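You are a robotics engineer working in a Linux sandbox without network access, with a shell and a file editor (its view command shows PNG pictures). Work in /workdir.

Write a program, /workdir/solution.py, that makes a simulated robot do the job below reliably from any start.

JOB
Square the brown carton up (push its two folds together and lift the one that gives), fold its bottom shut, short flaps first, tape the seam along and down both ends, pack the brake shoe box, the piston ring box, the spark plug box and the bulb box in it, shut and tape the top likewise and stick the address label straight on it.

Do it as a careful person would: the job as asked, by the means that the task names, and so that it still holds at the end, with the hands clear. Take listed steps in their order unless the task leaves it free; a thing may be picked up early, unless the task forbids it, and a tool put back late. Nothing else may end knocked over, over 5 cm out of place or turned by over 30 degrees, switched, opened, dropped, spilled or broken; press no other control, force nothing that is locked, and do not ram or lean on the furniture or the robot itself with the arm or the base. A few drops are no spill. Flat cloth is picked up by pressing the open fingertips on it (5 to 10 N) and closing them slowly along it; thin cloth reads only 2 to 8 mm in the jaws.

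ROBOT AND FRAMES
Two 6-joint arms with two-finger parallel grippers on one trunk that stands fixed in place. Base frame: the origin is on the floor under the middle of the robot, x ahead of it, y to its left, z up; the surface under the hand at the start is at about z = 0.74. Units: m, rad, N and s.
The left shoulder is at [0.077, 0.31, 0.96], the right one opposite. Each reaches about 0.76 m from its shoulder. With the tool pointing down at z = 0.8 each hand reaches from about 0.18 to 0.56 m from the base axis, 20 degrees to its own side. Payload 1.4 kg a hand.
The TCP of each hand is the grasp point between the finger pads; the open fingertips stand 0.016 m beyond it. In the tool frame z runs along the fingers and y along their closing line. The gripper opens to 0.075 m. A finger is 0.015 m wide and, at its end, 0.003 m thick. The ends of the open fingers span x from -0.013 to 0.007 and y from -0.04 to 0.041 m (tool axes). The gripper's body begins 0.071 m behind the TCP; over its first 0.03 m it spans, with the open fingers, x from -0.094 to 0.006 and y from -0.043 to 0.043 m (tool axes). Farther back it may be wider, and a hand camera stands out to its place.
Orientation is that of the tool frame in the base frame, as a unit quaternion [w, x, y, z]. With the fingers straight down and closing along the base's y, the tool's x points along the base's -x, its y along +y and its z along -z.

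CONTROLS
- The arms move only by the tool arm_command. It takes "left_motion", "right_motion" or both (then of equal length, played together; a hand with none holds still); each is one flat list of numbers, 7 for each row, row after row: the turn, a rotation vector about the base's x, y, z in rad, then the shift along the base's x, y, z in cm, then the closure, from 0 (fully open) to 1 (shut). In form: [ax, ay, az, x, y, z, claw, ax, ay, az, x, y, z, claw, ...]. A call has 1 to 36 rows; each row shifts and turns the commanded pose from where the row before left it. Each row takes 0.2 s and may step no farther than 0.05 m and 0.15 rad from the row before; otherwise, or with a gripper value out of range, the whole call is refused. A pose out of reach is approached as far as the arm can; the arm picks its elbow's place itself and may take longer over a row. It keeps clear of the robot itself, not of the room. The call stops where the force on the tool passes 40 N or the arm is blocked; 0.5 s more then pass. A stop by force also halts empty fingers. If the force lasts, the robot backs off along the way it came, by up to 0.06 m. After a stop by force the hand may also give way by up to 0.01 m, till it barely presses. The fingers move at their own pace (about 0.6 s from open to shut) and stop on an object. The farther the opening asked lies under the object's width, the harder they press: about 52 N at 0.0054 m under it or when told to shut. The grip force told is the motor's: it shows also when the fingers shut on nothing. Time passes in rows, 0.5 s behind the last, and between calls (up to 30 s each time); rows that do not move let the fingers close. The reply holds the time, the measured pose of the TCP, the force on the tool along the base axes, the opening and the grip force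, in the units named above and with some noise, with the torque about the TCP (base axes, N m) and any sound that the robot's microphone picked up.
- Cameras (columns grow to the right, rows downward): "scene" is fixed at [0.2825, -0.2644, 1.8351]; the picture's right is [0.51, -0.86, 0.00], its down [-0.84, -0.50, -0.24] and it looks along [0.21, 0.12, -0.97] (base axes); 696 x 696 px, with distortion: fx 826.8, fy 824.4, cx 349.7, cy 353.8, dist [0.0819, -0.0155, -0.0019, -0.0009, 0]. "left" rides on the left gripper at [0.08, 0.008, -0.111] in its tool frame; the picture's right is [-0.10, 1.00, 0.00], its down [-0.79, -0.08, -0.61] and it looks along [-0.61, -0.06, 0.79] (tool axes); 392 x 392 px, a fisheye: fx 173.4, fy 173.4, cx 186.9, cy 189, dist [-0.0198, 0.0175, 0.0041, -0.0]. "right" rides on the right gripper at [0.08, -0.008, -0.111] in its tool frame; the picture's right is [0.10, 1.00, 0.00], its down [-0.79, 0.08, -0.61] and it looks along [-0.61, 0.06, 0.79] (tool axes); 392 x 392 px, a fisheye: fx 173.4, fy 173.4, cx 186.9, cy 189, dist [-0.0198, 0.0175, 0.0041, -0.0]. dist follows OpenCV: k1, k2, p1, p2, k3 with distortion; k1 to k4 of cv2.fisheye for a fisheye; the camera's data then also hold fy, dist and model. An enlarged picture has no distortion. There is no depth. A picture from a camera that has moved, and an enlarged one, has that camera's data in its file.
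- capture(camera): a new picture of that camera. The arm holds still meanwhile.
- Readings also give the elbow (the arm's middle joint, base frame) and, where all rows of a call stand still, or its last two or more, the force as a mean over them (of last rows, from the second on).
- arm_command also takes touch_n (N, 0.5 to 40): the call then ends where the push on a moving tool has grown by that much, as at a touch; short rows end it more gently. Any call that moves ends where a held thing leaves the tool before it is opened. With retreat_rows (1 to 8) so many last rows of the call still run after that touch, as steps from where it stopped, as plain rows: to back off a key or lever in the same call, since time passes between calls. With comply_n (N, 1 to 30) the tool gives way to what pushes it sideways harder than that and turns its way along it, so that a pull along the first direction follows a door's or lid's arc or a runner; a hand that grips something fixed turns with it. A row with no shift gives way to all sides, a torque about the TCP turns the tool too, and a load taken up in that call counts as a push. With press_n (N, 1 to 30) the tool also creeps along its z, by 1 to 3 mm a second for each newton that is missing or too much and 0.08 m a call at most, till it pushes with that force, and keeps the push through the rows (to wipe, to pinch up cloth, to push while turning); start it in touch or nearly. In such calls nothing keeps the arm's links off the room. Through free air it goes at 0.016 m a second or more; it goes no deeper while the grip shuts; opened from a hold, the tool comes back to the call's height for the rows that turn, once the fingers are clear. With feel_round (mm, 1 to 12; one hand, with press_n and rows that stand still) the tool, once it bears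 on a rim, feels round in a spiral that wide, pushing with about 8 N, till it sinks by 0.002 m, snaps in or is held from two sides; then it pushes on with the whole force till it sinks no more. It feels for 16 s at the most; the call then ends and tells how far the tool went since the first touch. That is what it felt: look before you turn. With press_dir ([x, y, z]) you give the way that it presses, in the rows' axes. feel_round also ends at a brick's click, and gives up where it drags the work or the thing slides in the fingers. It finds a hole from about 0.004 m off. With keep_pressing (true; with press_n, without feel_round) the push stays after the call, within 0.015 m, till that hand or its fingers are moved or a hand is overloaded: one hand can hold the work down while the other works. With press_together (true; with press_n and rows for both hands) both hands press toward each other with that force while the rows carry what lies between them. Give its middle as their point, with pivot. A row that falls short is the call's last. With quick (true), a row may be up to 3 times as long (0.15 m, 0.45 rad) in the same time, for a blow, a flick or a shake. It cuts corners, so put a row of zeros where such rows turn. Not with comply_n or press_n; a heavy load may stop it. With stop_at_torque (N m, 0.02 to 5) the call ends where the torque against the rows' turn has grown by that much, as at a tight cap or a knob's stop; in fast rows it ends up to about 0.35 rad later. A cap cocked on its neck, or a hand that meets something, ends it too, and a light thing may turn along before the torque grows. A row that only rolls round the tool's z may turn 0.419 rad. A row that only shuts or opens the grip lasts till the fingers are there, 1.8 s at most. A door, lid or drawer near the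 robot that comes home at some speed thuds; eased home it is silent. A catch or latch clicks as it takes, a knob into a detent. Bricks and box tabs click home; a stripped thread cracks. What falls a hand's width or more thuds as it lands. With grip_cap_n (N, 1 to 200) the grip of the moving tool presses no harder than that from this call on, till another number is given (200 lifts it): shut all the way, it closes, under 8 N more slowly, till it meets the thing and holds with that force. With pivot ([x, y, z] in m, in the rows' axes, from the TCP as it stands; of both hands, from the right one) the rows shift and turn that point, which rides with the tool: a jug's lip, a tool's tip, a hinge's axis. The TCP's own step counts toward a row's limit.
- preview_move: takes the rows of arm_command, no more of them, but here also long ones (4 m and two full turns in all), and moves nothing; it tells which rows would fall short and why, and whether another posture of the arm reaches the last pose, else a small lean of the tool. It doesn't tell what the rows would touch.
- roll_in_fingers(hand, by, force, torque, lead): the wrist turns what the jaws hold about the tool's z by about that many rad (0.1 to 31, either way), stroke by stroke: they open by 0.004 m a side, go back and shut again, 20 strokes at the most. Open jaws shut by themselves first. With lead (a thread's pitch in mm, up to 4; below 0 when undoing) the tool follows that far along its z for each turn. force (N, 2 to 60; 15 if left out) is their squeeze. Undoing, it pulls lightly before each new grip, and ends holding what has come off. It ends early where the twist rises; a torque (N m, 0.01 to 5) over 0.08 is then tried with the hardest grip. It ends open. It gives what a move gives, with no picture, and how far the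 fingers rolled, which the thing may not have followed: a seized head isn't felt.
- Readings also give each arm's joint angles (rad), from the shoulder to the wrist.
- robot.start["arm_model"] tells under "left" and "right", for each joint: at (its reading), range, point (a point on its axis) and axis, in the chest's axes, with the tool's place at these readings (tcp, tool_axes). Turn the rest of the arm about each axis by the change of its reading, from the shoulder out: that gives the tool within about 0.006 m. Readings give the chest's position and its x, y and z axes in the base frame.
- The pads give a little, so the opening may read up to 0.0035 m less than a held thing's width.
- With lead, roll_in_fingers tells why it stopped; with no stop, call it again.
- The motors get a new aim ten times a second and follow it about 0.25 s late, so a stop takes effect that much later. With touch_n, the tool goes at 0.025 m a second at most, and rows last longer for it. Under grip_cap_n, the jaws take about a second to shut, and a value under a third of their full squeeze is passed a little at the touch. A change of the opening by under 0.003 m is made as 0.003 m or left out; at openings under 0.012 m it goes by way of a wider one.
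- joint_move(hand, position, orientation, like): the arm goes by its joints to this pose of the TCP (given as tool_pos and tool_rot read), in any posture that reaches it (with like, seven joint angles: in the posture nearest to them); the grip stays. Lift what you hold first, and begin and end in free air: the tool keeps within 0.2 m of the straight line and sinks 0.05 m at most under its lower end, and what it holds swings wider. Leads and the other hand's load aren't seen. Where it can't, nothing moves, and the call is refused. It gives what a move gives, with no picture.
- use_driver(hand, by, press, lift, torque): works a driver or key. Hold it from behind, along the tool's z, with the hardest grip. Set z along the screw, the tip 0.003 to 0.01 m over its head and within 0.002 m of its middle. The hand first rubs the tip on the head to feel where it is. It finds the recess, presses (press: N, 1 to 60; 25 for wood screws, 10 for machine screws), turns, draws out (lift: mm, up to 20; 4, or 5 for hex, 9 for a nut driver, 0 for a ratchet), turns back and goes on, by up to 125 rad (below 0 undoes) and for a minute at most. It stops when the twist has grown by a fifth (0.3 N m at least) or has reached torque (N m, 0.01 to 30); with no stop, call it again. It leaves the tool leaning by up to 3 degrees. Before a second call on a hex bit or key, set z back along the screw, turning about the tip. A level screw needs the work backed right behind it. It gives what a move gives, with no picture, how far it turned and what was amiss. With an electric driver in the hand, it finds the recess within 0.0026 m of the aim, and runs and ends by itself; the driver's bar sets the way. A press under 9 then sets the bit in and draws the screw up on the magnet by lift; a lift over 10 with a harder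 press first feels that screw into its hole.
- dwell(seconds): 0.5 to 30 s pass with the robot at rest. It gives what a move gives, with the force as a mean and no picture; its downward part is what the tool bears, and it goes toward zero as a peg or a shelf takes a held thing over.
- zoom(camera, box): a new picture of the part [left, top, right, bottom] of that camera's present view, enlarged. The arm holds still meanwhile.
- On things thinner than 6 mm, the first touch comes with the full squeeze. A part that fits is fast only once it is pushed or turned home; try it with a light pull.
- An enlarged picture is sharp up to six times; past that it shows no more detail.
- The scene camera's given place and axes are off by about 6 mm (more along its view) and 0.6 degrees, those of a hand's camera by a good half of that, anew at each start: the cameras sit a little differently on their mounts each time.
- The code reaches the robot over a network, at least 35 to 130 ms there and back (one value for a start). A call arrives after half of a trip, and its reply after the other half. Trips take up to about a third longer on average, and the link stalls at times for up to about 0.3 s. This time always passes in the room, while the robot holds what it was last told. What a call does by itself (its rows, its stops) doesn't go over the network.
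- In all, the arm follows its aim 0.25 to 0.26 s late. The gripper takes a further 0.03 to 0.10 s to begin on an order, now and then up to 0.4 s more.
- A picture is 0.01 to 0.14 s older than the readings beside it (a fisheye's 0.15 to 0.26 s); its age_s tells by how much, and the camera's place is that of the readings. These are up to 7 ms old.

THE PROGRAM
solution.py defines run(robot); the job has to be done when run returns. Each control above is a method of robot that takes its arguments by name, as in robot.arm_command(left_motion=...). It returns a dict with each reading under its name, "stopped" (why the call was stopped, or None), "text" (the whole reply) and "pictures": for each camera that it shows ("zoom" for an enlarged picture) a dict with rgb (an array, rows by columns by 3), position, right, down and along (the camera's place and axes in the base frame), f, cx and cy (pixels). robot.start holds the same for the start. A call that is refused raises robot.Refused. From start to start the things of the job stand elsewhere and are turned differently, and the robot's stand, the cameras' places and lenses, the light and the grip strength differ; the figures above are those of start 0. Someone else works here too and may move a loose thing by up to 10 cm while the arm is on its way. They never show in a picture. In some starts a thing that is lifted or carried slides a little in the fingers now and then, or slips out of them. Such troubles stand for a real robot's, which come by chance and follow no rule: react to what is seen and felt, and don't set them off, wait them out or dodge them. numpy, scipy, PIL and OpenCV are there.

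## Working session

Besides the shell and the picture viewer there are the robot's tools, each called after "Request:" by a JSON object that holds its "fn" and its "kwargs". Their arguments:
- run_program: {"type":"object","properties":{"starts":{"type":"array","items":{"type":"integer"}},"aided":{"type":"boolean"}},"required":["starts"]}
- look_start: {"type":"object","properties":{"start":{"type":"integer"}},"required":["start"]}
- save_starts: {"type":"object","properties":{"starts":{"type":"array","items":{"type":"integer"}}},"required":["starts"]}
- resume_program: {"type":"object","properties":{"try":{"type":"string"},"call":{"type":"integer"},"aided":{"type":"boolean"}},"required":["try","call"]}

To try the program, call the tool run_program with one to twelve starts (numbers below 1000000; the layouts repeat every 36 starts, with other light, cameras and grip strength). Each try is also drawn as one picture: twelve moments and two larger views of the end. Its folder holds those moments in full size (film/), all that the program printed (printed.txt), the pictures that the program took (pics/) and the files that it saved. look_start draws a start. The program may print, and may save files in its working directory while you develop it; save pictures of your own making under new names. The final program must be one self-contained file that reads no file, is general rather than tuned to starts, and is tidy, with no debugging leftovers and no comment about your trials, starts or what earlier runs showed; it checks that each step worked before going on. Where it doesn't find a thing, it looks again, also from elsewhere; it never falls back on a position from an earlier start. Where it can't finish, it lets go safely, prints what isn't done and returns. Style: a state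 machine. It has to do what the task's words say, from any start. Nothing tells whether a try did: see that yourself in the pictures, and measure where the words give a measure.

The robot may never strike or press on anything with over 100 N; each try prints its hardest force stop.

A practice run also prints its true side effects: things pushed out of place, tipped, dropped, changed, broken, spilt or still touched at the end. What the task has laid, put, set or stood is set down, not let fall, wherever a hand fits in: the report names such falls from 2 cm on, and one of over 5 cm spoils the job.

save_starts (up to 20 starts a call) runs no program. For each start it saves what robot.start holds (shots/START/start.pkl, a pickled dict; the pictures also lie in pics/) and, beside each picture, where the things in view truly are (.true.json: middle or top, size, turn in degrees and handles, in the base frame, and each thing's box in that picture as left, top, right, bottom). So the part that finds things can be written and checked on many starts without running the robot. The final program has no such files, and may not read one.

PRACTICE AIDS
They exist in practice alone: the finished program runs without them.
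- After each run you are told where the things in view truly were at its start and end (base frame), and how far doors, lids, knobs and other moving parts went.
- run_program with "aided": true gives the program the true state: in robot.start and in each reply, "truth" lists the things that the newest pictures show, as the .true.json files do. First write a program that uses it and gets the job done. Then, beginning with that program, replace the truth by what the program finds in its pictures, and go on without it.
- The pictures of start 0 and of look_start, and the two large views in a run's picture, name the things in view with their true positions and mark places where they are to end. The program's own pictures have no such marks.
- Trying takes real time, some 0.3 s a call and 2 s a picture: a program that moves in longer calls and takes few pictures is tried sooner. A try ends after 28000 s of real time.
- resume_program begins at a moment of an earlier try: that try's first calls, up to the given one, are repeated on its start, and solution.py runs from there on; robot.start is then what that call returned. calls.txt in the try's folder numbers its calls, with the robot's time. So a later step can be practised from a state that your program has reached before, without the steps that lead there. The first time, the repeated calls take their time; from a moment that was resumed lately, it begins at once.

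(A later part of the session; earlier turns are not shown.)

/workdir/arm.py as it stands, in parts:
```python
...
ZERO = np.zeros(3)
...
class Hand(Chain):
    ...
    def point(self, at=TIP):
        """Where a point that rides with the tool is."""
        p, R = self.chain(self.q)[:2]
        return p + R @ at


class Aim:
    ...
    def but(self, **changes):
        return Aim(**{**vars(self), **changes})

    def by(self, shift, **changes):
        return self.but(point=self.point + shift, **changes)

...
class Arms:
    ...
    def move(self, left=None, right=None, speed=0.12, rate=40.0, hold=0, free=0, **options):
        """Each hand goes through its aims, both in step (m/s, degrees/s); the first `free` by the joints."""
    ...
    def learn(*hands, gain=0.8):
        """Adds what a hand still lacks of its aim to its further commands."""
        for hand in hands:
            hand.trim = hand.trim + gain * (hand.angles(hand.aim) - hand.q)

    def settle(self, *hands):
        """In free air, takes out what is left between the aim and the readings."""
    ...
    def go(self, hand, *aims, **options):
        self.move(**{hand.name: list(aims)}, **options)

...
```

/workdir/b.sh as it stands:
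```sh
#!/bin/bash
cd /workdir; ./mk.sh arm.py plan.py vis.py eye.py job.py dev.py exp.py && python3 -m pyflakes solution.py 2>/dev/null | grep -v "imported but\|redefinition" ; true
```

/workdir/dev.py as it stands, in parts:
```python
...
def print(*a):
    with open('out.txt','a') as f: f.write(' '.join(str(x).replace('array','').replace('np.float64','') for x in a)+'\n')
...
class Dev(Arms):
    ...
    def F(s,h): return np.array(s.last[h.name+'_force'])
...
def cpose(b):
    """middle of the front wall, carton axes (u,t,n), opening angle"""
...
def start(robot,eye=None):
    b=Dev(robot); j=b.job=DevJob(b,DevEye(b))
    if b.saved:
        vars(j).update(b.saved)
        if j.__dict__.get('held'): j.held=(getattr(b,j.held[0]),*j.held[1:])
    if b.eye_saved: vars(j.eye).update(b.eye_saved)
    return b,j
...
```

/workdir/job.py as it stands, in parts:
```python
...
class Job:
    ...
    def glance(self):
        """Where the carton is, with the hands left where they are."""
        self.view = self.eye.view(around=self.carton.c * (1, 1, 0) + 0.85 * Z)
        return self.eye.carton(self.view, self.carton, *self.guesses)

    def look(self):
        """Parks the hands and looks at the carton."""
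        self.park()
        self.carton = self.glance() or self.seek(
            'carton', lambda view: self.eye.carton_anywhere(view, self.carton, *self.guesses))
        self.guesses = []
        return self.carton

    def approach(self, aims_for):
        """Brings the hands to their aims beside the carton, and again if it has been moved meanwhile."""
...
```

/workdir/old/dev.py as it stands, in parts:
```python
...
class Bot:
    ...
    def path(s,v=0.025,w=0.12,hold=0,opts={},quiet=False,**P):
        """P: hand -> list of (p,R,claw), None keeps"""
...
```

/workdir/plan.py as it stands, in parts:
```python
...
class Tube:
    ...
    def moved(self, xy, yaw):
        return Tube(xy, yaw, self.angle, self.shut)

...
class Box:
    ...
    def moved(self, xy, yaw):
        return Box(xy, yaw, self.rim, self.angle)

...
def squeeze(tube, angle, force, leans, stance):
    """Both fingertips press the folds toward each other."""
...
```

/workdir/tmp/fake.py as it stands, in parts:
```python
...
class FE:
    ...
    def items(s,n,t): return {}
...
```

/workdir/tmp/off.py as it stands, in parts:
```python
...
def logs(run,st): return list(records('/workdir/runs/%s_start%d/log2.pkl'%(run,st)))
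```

```bash
cd /workdir && cat dev.py && cat tmp/t4.py && cat tr.sh && ./tr.sh 103 170
```

```text
from job import *
import pickle,glob,os,sys,io,cv2
np.set_printoptions(precision=3,suppress=True,linewidth=170)
def print(*a):
    with open('out.txt','a') as f: f.write(' '.join(str(x).replace('array','').replace('np.float64','') for x in a)+'\n')
import time; T0=time.time()
def mm(v): return np.round(np.asarray(v)*1000).astype(int)
def project(pic,P):
    d=np.atleast_2d(P)-pic['position']; x=d@pic['right'];y=d@pic['down'];z=d@pic['along']
    m=pic.get('model'); fy=pic.get('fy',pic['f'])
    if m=='fisheye':
        r=np.hypot(x,y)+1e-12; t=np.arctan2(r,z); k=pic['dist']; td=t*(1+k[0]*t**2+k[1]*t**4+k[2]*t**6+k[3]*t**8); a,b=x/r*td,y/r*td
    else:
        a,b=x/z,y/z
        if m=='radial':
            k1,k2,p1,p2,k3=pic['dist']; r2=a*a+b*b; g=1+k1*r2+k2*r2*r2+k3*r2**3
            a,b=a*g+2*p1*a*b+p2*(r2+2*a*a),b*g+p1*(r2+2*b*b)+2*p2*a*b
    return np.column_stack([pic['cx']+pic['f']*a,pic['cy']+fy*b])
def _make(name):
    c=globals()[name]; return c.__new__(c)
class Pk(pickle.Pickler):
    def persistent_id(s,o):
        if type(o).__name__ in ('Aim','Block','Box','Tube','Grasp'): return (type(o).__name__,vars(o))
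class Un(pickle.Unpickler):
    def persistent_load(s,p): o=_make(p[0]); o.__dict__.update(p[1]); return o
def records(f):
    with open(f,'rb') as fh:
        while fh.peek(1): yield Un(fh).load()
class Dev(Arms):
    def __init__(s,robot):
        s.errs=[]; s.T={}; s.n=0; s.cam=robot.start.get('pictures',{}).get('scene'); s.seen=[]; s.quiet=True; s.job=None; s.saved=None; s.eye_saved=None; s.watch=None
        super().__init__(robot); s.n=0
        if s.clock>0:
            best=[]
            for f in sorted(glob.glob('/workdir/runs/*/log2.pkl'),key=lambda f:int(f[14:-9].split('_')[0]))[::-1][:40]:
                for e in records(f):
                    if abs(e['t']-s.clock)<31: best.append((np.abs(np.array(e['q'])-[h.q for h in s.hands]).max()+0.01*abs(e['t']-s.clock),-len(best),f,e))
            d,_,f,e=min(best); print('resumed',f[14:-9],e['n'],e['job']['state'],'dt %.2f d %.3f'%(e['t']-s.clock,d))
            s.T={**e['T'],**s.T}; s.saved=e['job']; s.source=f; s.n=e['n']; s.cam=e['cam']; s.eye_saved=e.get('eye')
            for h,d in zip(s.hands,e.get('flaws',())): h.offsets,h.base,h.stance=d
            for h,d in zip(s.hands,e['h']): h.sent,h.sense,h.trim,h.load,h.aim,h.carried=d
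    def read(s,r):
        s.n+=1
        if 'clock' in r: s.clock=r['clock']
        if 'left_force' in r: s.last=r
        if r.get('stopped'): print('  #%d'%s.n,r['stopped'][:60],s.F(s.left).round(),s.F(s.right).round())
        for p in r.get('pictures',{}).values(): s.picture=p
        for t in r.get('truth',[]): s.T[t['name'].replace('brown carton ','')]=t
        s.seen=[t['name'].replace('brown carton ','') for t in r.get('truth',[])]
        extra=[l for l in r.get('text','').split('\n') if 'sound' in l or 'heard' in l or 'thud' in l or 'out of reach' in l]
        extra=[l for l in extra if 'rip' not in l]
        if extra: print('  #%d'%s.n,*extra)
        return super().read(r)
    def log(s):
        with open('log2.pkl','ab') as f:
            Pk(f).dump(dict(t=s.clock,n=s.n,F=[s.F(h) for h in s.hands],w=[h.width for h in s.hands],T=s.T,seen=s.seen,job={k:(v[0].name,*v[1:]) if k=='held' and v else v for k,v in vars(s.job).items() if k not in ('arms','eye','left','right','hands','view')},flaws=[(h.offsets,h.base,h.stance) for h in s.hands],q=[h.q for h in s.hands],cam=s.cam and {k:v for k,v in s.cam.items() if k!='rgb'},
                eye=s.job.eye.memory(),h=[(h.sent,h.sense,h.trim,h.load,h.aim,h.carried) for h in s.hands]))
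    def play(s,commands,**o):
        for h,c in commands.items():
            q=np.array([x[0] for x in c]); ov=np.maximum(JOINT_LOW-q,q-JOINT_HIGH).max(0)
            if ov.max()>0.03: print('  #%d !limit'%(s.n+1),h.name,np.round(np.degrees(np.maximum(ov,0))))
        try: super().play(commands,**o)
        finally:
            s.log()
            if not s.quiet: s.show(*commands)
    def F(s,h): return np.array(s.last[h.name+'_force'])
    def show(s,*hs):
        print('#%d'%s.n,*['%s%s e%s F%s%s'%(h.name[0],mm(h.point(h.aim.at)),mm(h.point(h.aim.at)-h.aim.point),np.round(s.F(h)).astype(int),' w%.1f'%(h.width*1000) if 0.0005<h.width<0.074 else '') for h in hs],s.watch(s) if s.watch else '')
    def snap(s,cam='scene'):
        p=s.read(s.robot.capture(camera=cam))['pictures'][cam]
        if cam=='scene': s.cam=p
        s.log(); return p
    def wait(s,t): s.read(s.robot.dwell(seconds=t)); s.log()
    def look(s,P,half=0.2,cam='scene'):
        if cam=='scene':
            if s.cam is None: s.snap()
            c=s.cam
        else:
            h=getattr(s,cam); R=h.R; sg=h.side
            c=dict(position=h.point(vec(.08,.008*sg,-.111)),right=R@[-.1*sg,1,0],down=R@[-.79,-.08*sg,-.61],along=R@[-.61,-.06*sg,.79],f=173.4,cx=190,cy=190,model='fisheye',dist=[0,0,0,0])
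        u,v=project(c,P)[0]; W=696 if cam=='scene' else 392
        a=min(W/2,half*c['f']/norm(np.array(P)-c['position'])); u=np.clip(u,a,W-a); v=np.clip(v,a,W-a)
        r=s.read(s.robot.zoom(camera=cam,box=[int(u-a),int(v-a),int(u+a),int(v+a)]))['pictures']['zoom']; s.log(); return r
def cpose(b):
    """middle of the front wall, carton axes (u,t,n), opening angle"""
    th=[b.T[n]['now'] if n!='back wall' else 180-b.T[n]['now'] for n in ('left wall','right wall','back wall') if n in b.seen] or [b.T['left wall']['now']]
    t=th[0]; e=vec(cos(t),0,sin(t)); m=vec(-sin(t),0,cos(t)); A=vec(-.12,0,.00175); B=A+.24*X
    M={'brown carton':('centre',0*X),'left wall':('centre',A+.085*e+.00175*m),'right wall':('centre',B+.085*e-.00175*m),'back wall':('centre',A+.17*e+.12*X+.00175*Z)}
    for s,nm in ((-1,'bottom'),(1,'top')):
        M['front %s flap'%nm]=('pivot',s*.0507*Y); M['back %s flap'%nm]=('pivot',M['back wall'][1]+s*.0507*Y)
        for k in ('left','right'): M['%s %s flap'%(k,nm)]=('pivot',M[k+' wall'][1]+s*.0468*Y)
    ns=[n for n in M if n in b.seen]
    if len(ns)<3: ns=[n for n in M if n in b.T]
    P=np.array([M[n][1] for n in ns]); Q=np.array([b.T[n][M[n][0]] for n in ns])
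    R=Rotation.align_vectors(Q-Q.mean(0),P-P.mean(0))[0].as_matrix()
    return Q.mean(0)-R@P.mean(0),R,t
def cmid(b):
    O,R,t=cpose(b); return O+R@vec(.085*cos(t),0,.00175+.085*sin(t)),R
def cs(b):
    O,R,t=cpose(b); return ' '.join(['C',str(mm(cmid(b)[0])),'y%.0f p%.0f'%(bearing(R[:,0])+90,np.degrees(np.arccos(np.clip(-R[2,1],-1,1))))+(' r%.0f'%np.degrees(np.arcsin(R[2,0])) if abs(R[2,0])>0.03 else '')+(' th%.0f'%t if abs(t-89)>3 else ''),' '.join('%s=%d%s'%(''.join(w[0] for w in n.split()[:2]),t['now'],'' if n in b.seen else '?') for n,t in sorted(b.T.items()) if 'flap' in n and abs(t['now'])>2.5 and not (b.job.strokes>0 and 'bottom' in n and t['now']>87))])
def true_carton(b,guess=None):
    O,R,t=cpose(b); c=cmid(b)[0]
    if abs(R[2,1])<0.7:
        f=R[:,1]*np.sign(R[0,1]); return Tube(O if R[2,2]>0 and t<80 or t>100 else c-(0.085*cos(t)*R[:,0]*np.sign(R[2,2])),bearing(f),t if t>2.5 else 0,b.job.strokes>0)
    up='bottom' if R[2,1]<0 else 'top'; n=R[:,2]; want=heading(guess.yaw if guess else 0); sg=np.sign(n@want)
    yaw=bearing(n*sg); yaw=yaw if guess is None else guess.yaw+wrap(yaw-guess.yaw)
    B=Box(c,yaw,UPSIDE_DOWN if up=='bottom' else UPRIGHT)
    lr=('left','right') if R[:,0]@B.a<0 else ('right','left'); nf=('front','back') if sg>0 else ('back','front')
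    for k,nm in zip(SIDES,lr+nf): B.angle[k]=b.T['%s %s flap'%(nm,up)]['now']
    return B
def true_block(t): return Block(t['centre'],t['size'],rot(Z,t['yaw']))
def true_label(b):
    t=b.T['address label']; return Block(t['centre'],LABEL,rot(Z,t['yaw']+90))
class DevEye(Eye):
    def __init__(s,b):
        if b.saved: b.robot.start['pictures']={'scene':b.cam or next(records(b.source.replace('log2','looks')))['pic']}
        super().__init__(b); b.cam={k:v for k,v in b.robot.start['pictures']['scene'].items() if k!='rgb'}
    def memory(s): return dict(mounts=s.mounts,edges=s.edges)
    def keep(s,what,view,**k):
        b=s.arms
        with open('looks.pkl','ab') as f: Pk(f).dump(dict(what=what,n=b.n,pic=view.pic,hand=view.taken[1] and view.taken[1].name,state=b.job.state,T=b.T,seen=b.seen,mounts=s.mounts,edges=s.edges,
            flaws=[(h.offsets,h.base,h.stance) for h in b.hands],q=[h.q for h in b.hands],w=[h.width for h in b.hands],carried=[h.carried for h in b.hands],**k))
    def label_near(s,view,label):
        r=super().label_near(view,label); t=s.arms.T.get('address label')
        print(' #%d label'%s.arms.n,r and mm(r.centre),r and t and 'e%s %.0f'%(mm(r.centre-t['centre']),wrap(place_of(r)[2]-t['yaw']-90,180))); return r
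    def view(s,hand=None,around=None):
        v=super().view(hand,around); v.pic=dict(s.arms.picture); v.pic['rgb']=cv2.imencode('.png',v.pic['rgb'])[1]; s.keep('view',v); s.arms.log(); return v
    def calibrate(s,views,things):
        super().calibrate(views,things); x,res=s.report; s.off=np.r_[np.mean([p[:2]-s.arms.T[k]['centre'][:2] for k,p in zip(things,x[42:].reshape(-1,3)) if k in s.arms.T] or [(0,0)],0),0]
        print('  cal',list(things)[-2:],len(things),'n%d worst %.1f'%(len(res),max(np.median(abs(r)) for r in res)),'off',mm(s.off[:2]),'edges',mm(s.edges))
    def carton(s,view,*g):
        c=super().carton(view,*g); b=s.arms
        with open('fits.pkl','ab') as f: Pk(f).dump(dict(n=b.n,guesses=g,found=c))
        t=''
        if c and 'left wall' in b.T:
            r=true_carton(b,c); t='e%s %.0f %s'%(mm(c.c-r.c)[:2],c.yaw-r.yaw,cs(b))
        print(' #%d'%b.n,c and '%s%s y%.0f %s'%(type(c).__name__[0],mm(c.c[:2]),c.yaw,'%.0f'%c.angle if isinstance(c,Tube) else '/'.join('%.0f'%a for a in c.angle.values())),'q%.1f %.1f'%s.quality,t); return c
    def gun(s,view):
        g=super().gun(view); t=s.arms.T.get('red tape gun')
        if view.taken[1]: print(' #%d gun'%s.arms.n,g and mm(g.centre[:2]),g and t and 'e%s %.0f'%(mm(g.centre-t['centre'])[:2],wrap(place_of(g)[2]-t['yaw'])))
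        return g
class DevJob(Job):
    def __getattribute__(s,name):
        if name!='state' and name==object.__getattribute__(s,'__dict__').get('state'):
            b=s.arms; print('==',name,'#%d'%b.n,'t%.0f'%b.clock,'r%.0f'%((time.time()-T0)/60)); b.quiet=name not in s.loud; b.watch=cs if 'left wall' in b.T else None; b.log()
            if name==s.until and s.strokes>=s.after or s.setbacks>s.most: raise StopIteration
        return object.__getattribute__(s,name)
def start(robot,eye=None):
    b=Dev(robot); j=b.job=DevJob(b,DevEye(b))
    if b.saved:
        vars(j).update(b.saved)
        if j.__dict__.get('held'): j.held=(getattr(b,j.held[0]),*j.held[1:])
    if b.eye_saved: vars(j.eye).update(b.eye_saved)
    return b,j
def steps(b,j,until=None,loud=(),after=0,most=9):
    import traceback
    j.until,j.loud,j.after,j.most=until,loud,after,most
    try: j.run(); b.log(); print('== end #%d t%.0f'%(b.n,b.clock))
    except StopIteration: pass
    except Exception: print('#%d'%b.n,traceback.format_exc()[-700:])
def gun_true(b):
    g=b.T['red tape gun']; G=b.right.R@TAPE_GRIP.T
    a=unit(G@[-.093,-.018,0]); t=unit(np.array(g['handles'][0])-g['centre']); G=turned(np.cross(a,t))@G
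    return np.array(g['centre']),G
def gs(b):
    B=true_carton(b,b.job.carton); c,G=gun_true(b); p=c+G@ROLLER-B.c-CARD*Z
    return 'roller %s lean %.0f side %.0f %.0f'%(mm([p@B.a,p@B.f,p[2]]),48-np.degrees(np.arctan2(-G[2,0],-G[:,0]@B.a)),np.degrees(np.arcsin(G[2,2])),np.degrees(np.arcsin(G[:,2]@B.a)))+('' if 'red tape gun' in b.seen else '(old)')
def first_state(): pass
import sys; sys.path.insert(0,'/workdir/tmp')
from off import *
for run,st in [(a[:3],int(a[4:])) for a in sys.argv[1:]]:
    rows=[]
    for l in logs(run,st):
        if l['job']['state']!='square' or 'left wall' not in l['T']: continue
        class B: T=l['T']; seen=l['seen']; job=type('J',(),{'strokes':0})
        O,R,t=cpose(B); u=R[:,0]; n=R[:,2]*np.sign(R[2,2]); f=np.cross(-u,n); o=[]
        for i,name in enumerate(('left','right')):
            h=Hand(name); h.offsets,h.base,h.stance=l['flaws'][i]; h.q=l['q'][i]; z=h.R[:,2]; y=h.R[:,1]
            o.append('%s lean %3.0f fw %3.0f yaw %3.0f'%(name[0],np.degrees(np.arctan2(z@u*h.side,-z@n)),np.degrees(np.arctan2(z@f,-z@n)),np.degrees(np.arctan((y@f)/(y@u)))))
            o.append('z%.1f'%(((h.point()-O-0.00175*Z)@n*1e3)-6*i))
        rows.append((l['n'],norm(l['h'][1][4].push),t,' '.join(o),np.round(l['F'][1][1]) if 'F' in l else 0))
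    for a,b in zip(rows,rows[1:]):
        if a[2]<2.5 and a[1]>9 and (b[2]>=2.5 or b[1]<a[1]-4) : print(run,a[0],'OPEN' if b[2]>=2.5 else 'no  ',a[3],a[4],b[4])
#!/bin/bash
# setbacks of each start of a run, with the call before
for d in runs/$1_start*; do echo "-- ${d#*start} $(grep '^==' $d/out.txt | tail -1 | cut -c4-)"; awk -v W=${2:-60} '/^ *#[0-9]+/{n=$1} /^==/{n=$3} /^[a-z_]+: |Error|Not done: the label/{m=substr($0,1,W); if(m==p){c++} else {if(p)printf "%s%s; ",p,(c?" x"c+1:""); printf "%s ",n; p=m;c=0}} END{if(p)printf "%s%s\n",p,(c?" x"c+1:"")}' $d/out.txt | sed 's/the //g'; done
-- 0 turn #299 t682 r19
#250 turn: right hand does not get to its aim x5
-- 11 end #609 t1095
#109 square: carton does not open; #217 tape: tape does not take x3; #543 tape: a move was cut short: stopped in row 3 (right hand): arm was blocked; commanded pose is now measured one; #557 tape: there is no free way for right hand x4
-- 14 tape #501 t991 r28
#108 square: carton does not open; #233 tape: tape does not take x2; #443 tape: carton does not stay in its place x3
-- 17 turn #344 t723 r21
#85 clear: a move was cut short: stopped in row 4 (left hand): force on tool passed its limit at 40 N (readings are from after  x2; #138 square: carton does not open; #309 turn: corners of carton are out of reach x5
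-- 18 tape #431 t884 r26
#100 square: carton does not open x3; #292 tape: tape does not take; #366 tape: carton does not stay in its place x2; #395 tape: left hand does not get to its aim; #417 tape: there is no free way for right hand
-- 2 short_flaps #533 t1135 r32
#107 clear: a move was cut short: stopped in row 4 (left hand): arm was blocked; commanded pose is now measured one; #445 pack: left hand does not get to its aim; #462 short_flaps: a move was cut short: stopped in row 4 (left hand): force on tool passed its limit at 41 N (readings are from after  x2; #494 short_flaps: a move was cut short: stopped in row 3 (left hand): force on tool passed its limit at 40 N (readings are from after  x2; #526 short_flaps: a move was cut short: stopped in row 3 (right hand): arm was blocked (hand on something outside); commanded pose is now 
-- 21 square #224 t482 r13
#117 square: carton does not open; #148 square: a move was cut short: stopped in row 7 (left hand): arm was blocked (hand on something outside); commanded pose is now m; #159 square: carton does not open x3
-- 23 square #383 t867 r24
#159 square: carton does not open x3; #258 stand: left hand does not get to its aim; #289 square: carton does not stay in its place; #299 square: a move was cut short: stopped in row 19 (right hand): arm was blocked; commanded pose is now measured one; #318 square: right hand does not get to its aim; #347 square: carton does not stay in its place x2
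-- 26 tape #437 t896 r25
#141 square: carton does not open; #265 tape: a move was cut short: stopped in row 3 (right hand): held thing left tool; commanded pose is now measured one; #285 tape: carton does not stay in its place; #385 tape: tape does not take; #411 tape: carton does not stay in its place x2
-- 33 end #750 t1611
#706 label: label is still on its feeder
-- 6 clear #169 t306 r10
#61 clear: bulb box is out of reach x5
-- 9 square #211 t439 r12
#100 square: carton does not open x5
```

```bash
cd /workdir && python3 tmp/t4.py 103_0 103_2 103_9 103_11 103_14 103_17 103_18 103_21 103_23 103_26 103_33; cat lg.py
```

```text
103 108 OPEN l lean  12 fw   6 yaw   2 z-2.6 r lean  -2 fw   9 yaw   1 z-12.5 -14.0 -13.0
103 148 OPEN l lean  13 fw  34 yaw  -0 z0.4 r lean  -4 fw  11 yaw   1 z-1.7 -11.0 -21.0
103 109 no   l lean   6 fw   6 yaw  -1 z-6.8 r lean   5 fw  10 yaw   1 z-3.8 -20.0 -13.0
103 110 no   l lean   1 fw   5 yaw  -2 z-6.5 r lean   7 fw  12 yaw  -1 z-2.4 -13.0 0.0
103 132 no   l lean  40 fw   7 yaw -11 z40.7 r lean  13 fw   5 yaw   1 z43.3 -0.0 -1.0
103 133 no   l lean  32 fw   7 yaw  -6 z23.8 r lean   3 fw   8 yaw  -0 z76.3 -1.0 0.0
103 155 no   l lean   3 fw   6 yaw  -1 z-7.2 r lean   9 fw  10 yaw   1 z-9.6 -17.0 -13.0
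103 156 no   l lean  -2 fw   5 yaw  -2 z-7.4 r lean  12 fw  12 yaw  -0 z-8.7 -13.0 0.0
103 178 no   l lean  15 fw   6 yaw   1 z-8.7 r lean   4 fw  10 yaw   1 z-6.4 -18.0 -13.0
103 179 no   l lean   9 fw   5 yaw  -0 z-9.2 r lean   7 fw  12 yaw  -0 z-5.2 -13.0 0.0
103 201 no   l lean   7 fw   5 yaw   1 z-9.5 r lean   4 fw  10 yaw   2 z-5.6 -17.0 -14.0
103 202 no   l lean   1 fw   5 yaw  -1 z-9.3 r lean   7 fw  12 yaw  -1 z-4.9 -14.0 1.0
103 118 no   l lean   6 fw   5 yaw   0 z-4.8 r lean   5 fw  11 yaw   2 z-8.5 -19.0 -14.0
103 119 no   l lean   1 fw   5 yaw  -1 z-6.1 r lean   8 fw  13 yaw   0 z-8.3 -14.0 1.0
103 141 OPEN l lean  11 fw   7 yaw   1 z-6.4 r lean   1 fw  11 yaw   3 z-7.3 -20.0 -9.0
103 117 no   l lean   7 fw   3 yaw  -7 z-4.6 r lean   3 fw  10 yaw  -6 z-2.3 -16.0 -14.0
103 118 no   l lean   1 fw   1 yaw  -8 z-3.9 r lean   6 fw  11 yaw  -8 z-1.5 -14.0 2.0
103 138 OPEN l lean  16 fw   6 yaw   1 z-3.2 r lean  -6 fw  18 yaw   1 z-8.8 -10.0 -13.0
103 147 no   l lean   6 fw   7 yaw   1 z-9.5 r lean   3 fw  11 yaw   2 z-6.8 -19.0 -13.0
103 148 no   l lean   1 fw   6 yaw  -1 z-8.9 r lean   6 fw  13 yaw  -0 z-6.1 -13.0 0.0
103 169 OPEN l lean  17 fw   6 yaw  -0 z-5.4 r lean  -7 fw  10 yaw   1 z-7.4 -18.0 -18.0
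103 109 no   l lean   6 fw   6 yaw   1 z-0.4 r lean   4 fw  10 yaw   1 z-12.6 -16.0 -15.0
103 110 no   l lean   1 fw   6 yaw   0 z0.0 r lean   7 fw  12 yaw   0 z-11.3 -15.0 2.0
103 132 no   l lean  10 fw   5 yaw   1 z-1.6 r lean   0 fw  11 yaw   2 z-11.0 -17.0 -15.0
103 133 no   l lean   5 fw   5 yaw   0 z-0.9 r lean   3 fw  12 yaw   0 z-10.4 -15.0 2.0
103 155 no   l lean   3 fw   5 yaw   1 z-0.1 r lean   9 fw  11 yaw   1 z-11.9 -16.0 -14.0
103 156 no   l lean  -2 fw   5 yaw  -0 z-0.2 r lean  11 fw  12 yaw  -0 z-11.0 -14.0 1.0
103 176 OPEN l lean  20 fw   6 yaw   1 z-0.7 r lean  -3 fw   9 yaw   1 z-13.1 -11.0 -16.0
103 126 no   l lean   5 fw   6 yaw  -0 z-1.9 r lean   5 fw   9 yaw   0 z-8.8 -16.0 -13.0
103 127 no   l lean  -0 fw   5 yaw  -1 z-1.5 r lean   8 fw  10 yaw  -1 z-7.1 -13.0 0.0
103 147 no   l lean  17 fw   5 yaw   1 z-7.2 r lean  -7 fw  10 yaw   1 z-6.8 -11.0 0.0
103 168 no   l lean   3 fw   6 yaw   0 z-1.4 r lean   9 fw  10 yaw   1 z-8.6 -17.0 -12.0
103 169 no   l lean  -2 fw   5 yaw  -1 z-0.9 r lean  12 fw  12 yaw  -0 z-7.2 -12.0 0.0
103 191 no   l lean  14 fw   5 yaw   0 z-5.0 r lean   4 fw  10 yaw   1 z-6.2 -17.0 -13.0
103 192 no   l lean   9 fw   3 yaw  -1 z-4.4 r lean   7 fw  10 yaw  -1 z-5.3 -13.0 0.0
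103 214 no   l lean   5 fw   5 yaw   0 z-4.1 r lean   5 fw   9 yaw   1 z-5.4 -16.0 -13.0
103 215 no   l lean  -0 fw   4 yaw  -1 z-2.4 r lean   8 fw  10 yaw  -1 z-4.8 -13.0 1.0
103 168 no   l lean   5 fw   6 yaw   1 z-3.7 r lean   5 fw  10 yaw   1 z-9.0 -17.0 -13.0
103 169 no   l lean  -1 fw   5 yaw  -0 z-4.4 r lean   8 fw  12 yaw  -0 z-8.4 -13.0 1.0
103 191 no   l lean  10 fw   5 yaw   1 z-5.1 r lean   1 fw  10 yaw   2 z-11.0 -17.0 -14.0
103 192 no   l lean   4 fw   4 yaw   0 z-5.6 r lean   4 fw  11 yaw   1 z-10.6 -14.0 1.0
103 214 no   l lean   3 fw   6 yaw   0 z-3.9 r lean   9 fw  10 yaw   1 z-10.9 -18.0 -13.0
103 215 no   l lean  -2 fw   5 yaw  -1 z-3.9 r lean  12 fw  12 yaw  -1 z-11.1 -13.0 2.0
103 235 OPEN l lean  20 fw   5 yaw   0 z-2.7 r lean  -2 fw  10 yaw   0 z-11.1 -12.0 -17.0
103 150 no   l lean   6 fw  -7 yaw   2 z-1.2 r lean   4 fw  10 yaw   1 z-12.7 -14.0 -15.0
103 151 no   l lean   1 fw  -8 yaw   1 z-2.4 r lean   8 fw  11 yaw   2 z-11.3 -15.0 4.0
103 171 OPEN l lean  17 fw  -8 yaw   2 z-1.2 r lean  -6 fw  10 yaw   1 z-12.0 -12.0 -14.0
103 160 OPEN l lean  13 fw   7 yaw   3 z-10.3 r lean   0 fw  26 yaw   4 z-5.9 -14.0 -13.0
"""lg.py RUN START first last [hands] [thing]"""
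import sys; sys.path.insert(0,'/workdir/tmp')
from off import *
run,st,a,b=sys.argv[1],int(sys.argv[2]),int(sys.argv[3]),int(sys.argv[4]); hs=sys.argv[5] if len(sys.argv)>5 else 'lr'; done=set()
for l in logs(run,st):
    if not a<=l['n']<=b or l['n'] in done: continue
    done.add(l['n']); out=[]
    for i,name in enumerate(('left','right')):
        if name[0] not in hs: continue
        h=Hand(name); h.offsets,h.base,h.stance=l['flaws'][i]; h.q=l['q'][i]; aim=l['h'][i][4]
        out.append('%s%s e%s p%s%s'%(name[0],mm(h.point(aim.at)),mm(h.point(aim.at)-aim.point),np.round(aim.push).astype(int) if norm(aim.push) else '',' F%s w%.0f'%(np.round(l['F'][i]).astype(int),1000*l['w'][i]) if 'F' in l else ''))
    class B: T=l['T']; seen=l['seen']; job=type('J',(),{'strokes':l['job']['strokes']})
    if len(sys.argv)>6: t=[t for n,t in B.T.items() if sys.argv[6] in n][0]; x='%s %.0f t%s'%(mm(t['centre']),t['yaw'],t.get('tilt'))
    else: x=cs(B) if 'left wall' in B.T else ''
    print(('#%d '%l['n']+' '.join(out)+' '+x).replace('  ',' ').replace('  ',' ').replace('[ ','['))
```

```bash
cd /workdir && cat runs/103_start9/out.txt | cut -c1-200 | head -40; python3 lg.py 103 9 84 102 lr
```

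```text
== calibrate #0 t0 r0
 #3 T[402 -77] y8 2 q0.8 1.0 e[ 1 13] -1 C [ 413 -175  747] y8 p90 th2 
 #60 T[402 -77] y8 2 q0.8 1.0 e[ 1 13] -1 C [ 413 -175  747] y8 p90 th2 
  cal ['label', 'carton'] 6 n19 worst 0.7 off [-5  1] edges [202 466]
== survey #60 t120 r5
 #61 T[394 -92] y8 2 q1.0 1.0 e[-7 -1] -0 C [ 413 -175  747] y8 p90 th2 
== clear #61 t120 r6
== square #96 t219 r7
 #97 T[394 -91] y8 2 q0.8 1.0 e[-7  0] -0 C [ 413 -175  747] y8 p90 th2 
 #100 T[394 -90] y8 2 q0.8 1.0 e[-7  1] -0 C [ 413 -175  747] y8 p90 th2 
square: the carton does not open
 #119 T[393 -77] y8 2 q0.7 1.0 e[-7  1] -0 C [ 412 -162  747] y8 p90 th2 
== square #119 t264 r8
 #120 T[393 -77] y8 2 q0.7 1.0 e[-7  1] -0 C [ 412 -162  747] y8 p90 th2 
 #123 T[393 -77] y8 2 q0.8 1.0 e[-7  1] -0 C [ 412 -162  747] y8 p90 th2 
square: the carton does not open
 #142 T[ 403 -136] y16 2 q0.6 1.0 e[-7 -2] -0 C [ 433 -215  747] y16 p90 th2 
== square #142 t307 r9
 #143 T[ 403 -136] y16 2 q0.6 1.0 e[-7 -2] -0 C [ 433 -215  747] y16 p90 th2 
 #146 T[ 402 -134] y16 2 q0.8 1.0 e[-8  0] -0 C [ 433 -215  747] y16 p90 th2 
square: the carton does not open
 #165 T[ 402 -120] y15 2 q0.8 1.0 e[-7  0] -0 C [ 433 -203  747] y16 p90 th2 
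== square #165 t352 r10
 #166 T[ 402 -120] y15 2 q0.8 1.0 e[-7  0] -0 C [ 433 -203  747] y16 p90 th2 
 #169 T[ 402 -120] y15 2 q0.7 1.0 e[-8  1] -0 C [ 433 -202  747] y16 p90 th2 
square: the carton does not open
 #188 T[ 404 -108] y14 2 q0.8 1.0 e[-8  0] -0 C [ 434 -190  747] y15 p90 th2 
== square #188 t396 r11
 #189 T[ 404 -108] y14 2 q0.8 1.0 e[-8  0] -0 C [ 434 -190  747] y15 p90 th2 
 #192 T[ 404 -107] y14 2 q0.7 1.0 e[-8  1] -0 C [ 433 -190  747] y15 p90 th2 
square: the carton does not open
 #211 T[405 -92] y13 2 q0.8 1.0 e[-7  0] -0 C [ 432 -175  747] y14 p90 th2 
== square #211 t439 r12
#84 l[597 77 820] e[1 2 5] p F[-9 3 0] w55 r[210 -492 992] e[-2 1 1] p F[1 0 0] w75 C [413 -175 747] y8 p90 th2 
#85 l[600 80 764] e[2 2 3] p F[0 0 2] w55 r[210 -492 992] e[-2 1 1] p F[0 0 0] w75 C [413 -175 747] y8 p90 th2 
#86 l[601 79 764] e[2 2 3] p F[-1 0 1] w55 r[210 -492 992] e[-2 1 1] p F[0 0 0] w75 C [413 -175 747] y8 p90 th2 
#87 l[600 76 762] e[1 -1 2] p F[1 1 2] w55 r[210 -492 992] e[-2 1 1] p F[0 -1 1] w75 C [413 -175 747] y8 p90 th2 
#88 l[598 76 757] e[-1 -1 -4] p F[3 -1 4] w26 r[210 -492 992] e[-2 1 1] p F[-1 -1 0] w75 C [413 -175 747] y8 p90 th2 
#89 l[602 76 827] e[4 -2 -3] p F[0 -1 -2] w26 r[210 -492 992] e[-2 1 1] p F[0 0 1] w75 C [413 -175 747] y8 p90 th2 
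#90 l[442 281 812] e[-18 1 -9] p F[3 0 -2] w26 r[210 -492 992] e[-2 1 1] p F[1 -1 0] w75 C [413 -175 747] y8 p90 th2 
#91 l[455 280 772] e[-5 0 -1] p F[0 0 1] w26 r[210 -492 992] e[-2 1 1] p F[0 0 0] w75 C [413 -175 747] y8 p90 th2 
#92 l[458 280 758] e[-2 0 -2] p[0 0 -2] F[-1 0 4] w26 r[210 -492 992] e[-2 1 1] p F[0 1 0] w75 C [413 -175 747] y8 p90 th2 
#93 l[461 279 758] e[1 -1 0] p F[0 0 3] w36 r[210 -492 992] e[-2 1 1] p F[1 0 0] w75 C [413 -175 747] y8 p90 th2 
#94 l[467 280 831] e[7 0 3] p F[0 0 -3] w36 r[210 -492 992] e[-2 1 1] p F[1 -2 1] w75 C [413 -175 747] y8 p90 th2 
#95 l[222 503 1005] e[2 3 5] p F[1 1 3] w36 r[210 -492 992] e[-2 1 1] p F[0 -1 1] w75 C [413 -175 747] y8 p90 th2 
#96 l[222 503 1005] e[2 3 5] p F[1 1 3] w36 r[210 -492 992] e[-2 1 1] p F[0 -1 1] w75 C [413 -175 747] y8 p90 th2 
#97 l[222 503 1005] e[2 3 5] p F[1 1 3] w36 r[210 -492 992] e[-2 1 1] p F[0 -1 1] w75 C [413 -175 747] y8 p90 th2 
#98 l[370 52 798] e[-4 1 -2] p F[-4 2 1] w0 r[210 -492 992] e[-2 1 1] p F[1 -1 1] w75 C [413 -175 747] y8 p90 th2 
#99 l[372 50 799] e[-1 -2 -1] p F[-4 1 1] w0 r[436 -397 805] e[-2 4 -2] p F[-4 2 -2] w0 C [413 -175 747] y8 p90 th2 
#100 l[372 50 799] e[-1 -2 -1] p F[-4 1 1] w0 r[436 -397 805] e[-2 4 -2] p F[-4 2 -2] w0 C [413 -175 747] y8 p90 th2 
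#101 l[371 43 752] e[-4 3 -3] p F[2 0 0] w0 r[429 -396 758] e[-8 3 -3] p F[1 -2 2] w0 C [413 -175 747] y8 p90 th2 
#102 l[374 41 753] e[-1 1 -2] p F[1 2 2] w0 r[434 -397 758] e[-3 2 -3] p F[-1 0 0] w0 C [413 -175 747] y8 p90 th2 
```

```bash
cd /workdir && python3 lg.py 103 9 103 113 lr | cut -c1-170; echo; python3 lg.py 103 9 174 180 lr| cut -c1-170; echo; python3 lg.py 103 14 112 119 lr| cut -c1-170;python3 lg.py 103 14 135 141 lr| cut -c1-170
```

```text
#103 l[375 40 754] e[0 0 -1] p F[-3 3 0] w0 r[439 -400 762] e[2 -1 1] p F[-4 1 0] w0 C [413 -175 747] y8 p90 th2 
#104 l[374 43 738] e[-2 4 -2] p[0 0 -2] F[0 1 6] w0 r[440 -400 751] e[3 -1 5] p F[1 1 1] w0 C [413 -175 747] y8 p90 th2 
#105 l[374 43 738] e[-2 4 -2] p[0 0 -2] F[1 1 6] w0 r[431 -366 744] e[-2 8 -2] p[-1 4 0] F[4 -4 -2] w0 C [412 -162 747] y8 p90 th2 
#106 l[374 41 739] e[-1 1 -1] p[1 -7 -3] F[0 8 6] w0 r[431 -365 743] e[-3 9 -3] p[-1 8 0] F[4 -6 -2] w0 C [412 -162 747] y8 p90 th2 
#107 l[374 40 739] e[-1 0 -1] p[1 -10 -4] F[-2 12 8] w0 r[429 -363 755] e[-4 11 -3] p[-2 12 -1] F[1 -10 -3] w0 C [412 -162 753] y8 p89 th2 
#108 l[375 38 740] e[0 -2 0] p[3 -21 -5] F[-2 18 7] w0 r[428 -360 756] e[-5 14 -2] p[-3 24 -1] F[3 -18 -1] w0 C [412 -162 754] y8 p90 th2 
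#109 l[375 38 740] e[0 -2 0] p[3 -21 -5] F[-2 18 7] w0 r[429 -354 804] e[-3 8 -1] p[-3 23 -4] F[3 -20 0] w0 C [412 -159 778] y8 p90 r8 th2 
#110 l[374 40 739] e[-1 0 -1] p[1 -10 -4] F[-1 11 7] w0 r[436 -348 841] e[7 -3 3] p[-2 12 -3] F[1 -13 0] w0 C [416 -155 795] y9 p90 r13 th2 
#111 l[374 43 738] e[-2 3 -2] p[0 0 -2] F[0 1 6] w0 r[433 -370 747] e[0 4 1] p F[0 0 2] w0 C [412 -162 747] y8 p90 th2 
#112 l[378 40 760] e[3 1 0] p F[0 0 -2] w0 r[441 -393 766] e[4 1 0] p F[0 1 -2] w0 C [412 -162 747] y8 p90 th2 
#113 l[377 42 759] e[-1 1 -1] p F[-3 3 0] w12 r[439 -393 766] e[2 1 0] p F[1 1 -3] w0 C [412 -162 747] y8 p90 th2 

#174 l[364 8 739] e[-4 1 -1] p[0 0 -2] F[0 1 5] w0 r[472 -391 739] e[-6 5 -7] p[-1 4 0] F[5 -5 -2] w0 C [432 -190 748] y14 p90 th2 
#175 l[364 7 739] e[-3 0 -1] p[2 -7 -3] F[-2 9 6] w0 r[470 -389 739] e[-8 7 -7] p[-2 8 0] F[5 -8 -3] w0 C [432 -190 747] y14 p90 th2 
#176 l[365 6 740] e[-3 -1 0] p[3 -10 -4] F[-2 12 6] w0 r[470 -387 753] e[-8 8 -5] p[-3 12 -1] F[2 -10 -3] w0 C [432 -190 754] y14 p90 th2 
#177 l[366 5 741] e[-2 -2 1] p[6 -20 -5] F[-6 18 7] w0 r[469 -384 754] e[-9 11 -4] p[-6 23 -1] F[4 -16 -3] w0 C [431 -189 755] y14 p90 th2 
#178 l[366 5 740] e[-2 -2 0] p[6 -20 -5] F[-6 18 9] w0 r[471 -378 802] e[-4 6 -3] p[-6 23 -4] F[5 -18 -1] w0 C [433 -186 779] y15 p90 r8 th2 
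#179 l[365 6 740] e[-3 -1 0] p[3 -10 -4] F[-4 11 8] w0 r[478 -370 838] e[8 -3 1] p[-3 11 -3] F[5 -13 -1] w0 C [435 -181 797] y16 p90 r13 th2 
#180 l[363 8 739] e[-4 1 -1] p[0 0 -2] F[-1 2 6] w0 r[477 -395 747] e[-1 1 1] p F[0 0 1] w0 C [433 -190 748] y15 p90 th2 

#112 l[461 -1 739] e[-6 2 -1] p[0 0 -2] F[1 1 5] w0 r[597 -429 760] e[5 -1 14] p F[1 0 1] w0 C [538 -218 747] y25 p90 th2 
#113 l[461 -1 739] e[-6 2 -1] p[0 0 -2] F[1 1 6] w0 r[581 -402 745] e[-4 3 -1] p[-1 4 0] F[2 -4 -2] w0 C [535 -200 747] y24 p90 th2 
#114 l[461 -4 740] e[-6 0 0] p[2 -7 -3] F[0 6 6] w0 r[580 -400 745] e[-5 5 -1] p[-2 8 0] F[5 -7 -2] w0 C [535 -200 747] y24 p90 th2 
#115 l[461 -5 740] e[-6 -1 0] p[3 -10 -4] F[-2 12 7] w0 r[579 -397 756] e[-5 6 -2] p[-3 12 -1] F[3 -12 -2] w0 C [535 -200 753] y24 p90 th2 
#116 l[462 -7 741] e[-5 -4 1] p[6 -20 -5] F[-8 18 7] w0 r[579 -394 762] e[-6 9 4] p[-7 23 -1] F[5 -15 -2] w0 C [534 -200 756] y24 p90 r2 th2 
#117 l[462 -7 741] e[-5 -4 1] p[6 -20 -5] F[-8 19 8] w0 r[575 -390 804] e[-6 2 -1] p[-7 23 -4] F[2 -16 -1] w0 C [532 -198 777] y24 p90 r8 th2 
#118 l[461 -5 740] e[-6 -1 0] p[3 -10 -4] F[0 9 6] w0 r[581 -382 844] e[4 -6 7] p[-3 11 -3] F[6 -14 0] w0 C [535 -194 797] y25 p91 r14 th2 
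#119 l[461 -1 739] e[-6 2 -1] p[0 0 -2] F[0 1 4] w0 r[586 -404 757] e[1 0 11] p F[-7 2 2] w0 C [538 -200 747] y25 p90 th2 
#135 l[434 2 739] e[0 6 -1] p[0 0 -2] F[0 0 3] w0 r[623 -406 749] e[0 -1 3] p F[1 0 2] w0 C [538 -200 747] y25 p90 th2 
#136 l[434 2 739] e[0 6 -1] p[0 0 -2] F[0 1 4] w0 r[607 -378 741] e[-4 4 -5] p[-2 4 0] F[10 -4 -1] w0 C [533 -188 747] y24 p90 th2 
#137 l[434 -1 740] e[0 2 0] p[3 -6 -3] F[-5 8 6] w0 r[607 -376 741] e[-5 7 -5] p[-3 7 0] F[12 -7 -2] w0 C [533 -187 747] y24 p90 th2 
#138 l[435 -2 741] e[0 2 1] p[4 -10 -4] F[-5 10 5] w0 r[604 -373 751] e[-8 9 -7] p[-5 11 -1] F[4 -10 -3] w0 C [532 -187 752] y24 p90 th2 
#139 l[436 -4 742] e[2 0 2] p[9 -19 -5] F[-7 13 5] w0 r[603 -371 754] e[-8 10 -5] p[-10 22 -1] F[10 -13 -2] w0 C [532 -187 753] y24 p90 th6 
#140 l[438 -5 742] e[4 -1 2] p[9 -19 -5] F[-6 13 4] w0 r[596 -362 801] e[-11 9 -4] p[-10 21 -4] F[3 -12 1] w0 C [530 -184 777] y24 p90 th23 
#141 l[437 -4 741] e[3 0 1] p[4 -10 -4] F[-6 10 5] w0 r[588 -347 835] e[-11 9 -3] p[-5 11 -3] F[4 -10 2] w0 C [526 -176 795] y24 p90 th37 
```

```bash
cd /workdir && cat tmp/off.py | head -60; python3 - <<'E'
import sys; sys.path.insert(0,'/workdir/tmp')
from off import *
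for l in logs('103',9):
    if l['n']==100:
        for k,t in l['T'].items():
            if 'wall' in k or 'carton' in k or 'front' in k: print(k,{a:b for a,b in t.items() if a not in('name','box','boxes')})
        break
E
```

```text
"""offline helpers"""
import sys; sys.path.insert(0,'/workdir')
from dev import *
from builtins import print
import json,time,warnings; warnings.simplefilter('ignore')
class Bot:
    def __init__(s,start): s.start=start; s.pic=None
    def capture(s,camera): return {'pictures':{camera:s.pic or s.start['pictures'][camera]}}
    def zoom(s,camera,box): return {'pictures':{'zoom':s.pic}}
def eye_for(n):
    st=pickle.load(open('/workdir/shots/%d/start.pkl'%n,'rb')); st.pop('text',None); a=Arms(Bot(st)); return Eye(a)
def truth(n,cam='scene'): return {t['name']:t for t in json.load(open('/workdir/shots/%d/pics/000_%s.true.json'%(n,cam)))['things']}
SF=pickle.load(open('/workdir/tmp/scenefit.pkl','rb'))
def true_mount(e,n):
    x=SF[n]; x=x[0] if isinstance(x,tuple) else x; R=e.scene.R; e.mounts['scene']=np.r_[R.T@x[:3],R.T@x[3:6]]
def replay(e,r,hand=None):
    for h,q,w,c in zip(e.arms.hands,r['q'],r['w'],r['carried']): h.q,h.width,h.carried=q,w,c
    e.arms.robot.pic={**r['pic'],'rgb':cv2.imdecode(r['pic']['rgb'],1)}
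    return e.view(hand and getattr(e.arms,hand))
def draw(view,blocks,k=1,colour=(0,255,0),im=None):
    if im is None: im=cv2.resize(np.clip(view.rgb*(1-0.3*view.hidden[...,None])+30*view.hidden[...,None]*np.array([1,0,1]),0,255).astype(np.uint8)[...,::-1],None,fx=k,fy=k)
    for b in blocks:
        for a,c in corners(b)[RIDGES]:
            cv2.polylines(im,[np.int32(((view.lens.project(np.linspace(a,c,6))+0.5)*k-0.5)*16)],False,colour,1,cv2.LINE_AA,4)
    return im
def sheet(ims,cols,size,f='/workdir/tmp/a.png'):
    ims=[cv2.resize(i,(size,size),interpolation=cv2.INTER_AREA) for i in ims]
    while len(ims)%cols: ims.append(ims[0]*0)
    cv2.imwrite(f,np.vstack([np.hstack(ims[i:i+cols]) for i in range(0,len(ims),cols)]))
def restore(st,r):
    e=eye_for(st%36); e.mounts,e.edges=r['mounts'],r['edges']; e.arms.wait=lambda t:None
    for h,d in zip(e.arms.hands,r['flaws']): h.offsets,h.base,h.stance=d
    return e,replay(e,r,r['hand'])
def look(run,st,n): return min(records('/workdir/runs/%s_start%d/looks.pkl'%(run,st)),key=lambda r:abs(r['n']-n))
def logs(run,st): return list(records('/workdir/runs/%s_start%d/log2.pkl'%(run,st)))
brown carton {'centre': [0.401, -0.091, 0.742], 'size': [0.24, 0.101, 0.004], 'yaw': -82.0, 'tilt': 0, 'foot_top_z': [0.74, 0.743]}
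front bottom flap {'centre': [0.308, -0.104, 0.742], 'handles': [[0.268, -0.071, 0.742]], 'moves': 'turns', 'axis': [-0.14, 0.99, 0.0], 'pivot': [0.351, -0.098, 0.742], 'now': 0.0, 'shut_open': [90.0, 0.0]}
left wall {'centre': [0.396, -0.056, 0.749], 'moves': 'turns', 'axis': [-0.99, -0.14, 0.0], 'pivot': [0.408, -0.14, 0.75], 'now': 2.0, 'shut_open': [90.0, 0.0]}
back wall {'centre': [0.425, -0.259, 0.752], 'moves': 'turns', 'axis': [-0.99, -0.14, 0.0], 'pivot': [0.443, -0.378, 0.75], 'now': 178.0, 'shut_open': [90.0, 0.0]}
front top flap {'centre': [0.494, -0.077, 0.742], 'handles': [[0.528, -0.072, 0.742]], 'moves': 'turns', 'axis': [0.14, -0.99, 0.0], 'pivot': [0.451, -0.084, 0.742], 'now': 0.0, 'shut_open': [90.0, 0.0]}
```

```bash
cd /workdir && cp exp.py exp_full.py && cat > exp.py <<'E'
def run(robot):
    b,j=start(robot); arms=b
    j.until,j.loud,j.after,j.most=None,(),0,9
    tube=j.look(); stance=(0,6,11)
    for leans,up in (((35,-8),0),((45,-8),0),((25,-8),0),((35,25),0.004),((35,25),0.002),((35,-16),0),((14,-6),0)):
        tube=j.approach(lambda tube: [aim.by(0.02 * hand.side * tube.a + 0.06 * Z) for hand, aim in zip(j.hands, squeeze(tube, tube.angle, 0, leans, stance))])
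        tube=j.glance() or tube
        tube = tube.moved(tube.c + 0.004*tube.a, tube.yaw)
        def sq(a,f):
            l,r=squeeze(tube,a,f,leans,stance); return l,r.by(up*Z)
        left,right=sq(tube.angle,0)
        arms.move(left.by(0.015 * Z, push=ZERO), right.by(0.015 * Z - 0.025 * tube.a))
        arms.settle(*j.hands)
        arms.move(left, right.by(-0.025 * tube.a), speed=0.03, hold=1)
        arms.learn(j.right)
        arms.go(j.right, right.but(push=4 * tube.a), speed=0.025)
        arms.move(*sq(tube.angle,6),speed=0.025,hold=1)
        o='z%.1f'%(j.right.point()[2]*1e3-740)
        for f in (6,9,12,15,18,21,24):
            arms.move(*sq(6,f),speed=0.04,hold=2)
            th=cpose(b)[2]; o+=' %d:%.0f/%.0f th%.1f'%(f,b.F(b.left)@tube.a,-b.F(b.right)@tube.a,th)
            if th>3.5: break
        print(leans,up,o)
        arms.move(*sq(tube.angle,4)); arms.move(*sq(tube.angle,0))
        arms.move(left.by(0.02 * Z, push=ZERO), right.by(0.02 * Z - 0.02 * tube.a), speed=0.05)
        print('   after th%.1f'%cpose(b)[2])
        j.carton=tube
E
./b.sh; grep -n "== square" runs/103_start{9,21,18}/out.txt | head -20; sed -n 94,98p runs/103_start9/calls.txt | cut -c1-100
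```

```text
runs/103_start9/out.txt:8:== square #96 t219 r7
runs/103_start9/out.txt:13:== square #119 t264 r8
runs/103_start9/out.txt:18:== square #142 t307 r9
runs/103_start9/out.txt:23:== square #165 t352 r10
runs/103_start9/out.txt:28:== square #188 t396 r11
runs/103_start9/out.txt:33:== square #211 t439 r12
runs/103_start21/out.txt:8:== square #113 t236 r8
runs/103_start21/out.txt:13:== square #136 t287 r9
runs/103_start21/out.txt:19:== square #155 t330 r10
runs/103_start21/out.txt:24:== square #178 t381 r11
runs/103_start21/out.txt:29:== square #201 t432 r12
runs/103_start21/out.txt:34:== square #224 t482 r13
runs/103_start18/out.txt:8:== square #96 t201 r8
runs/103_start18/out.txt:13:== square #119 t245 r9
runs/103_start18/out.txt:18:== square #142 t288 r10
runs/103_start18/out.txt:23:== square #165 t331 r11
94 216.1 s arm_command
95 219.2 s arm_command
96 219.3 s capture
97 221.1 s zoom
98 225.7 s arm_command
```

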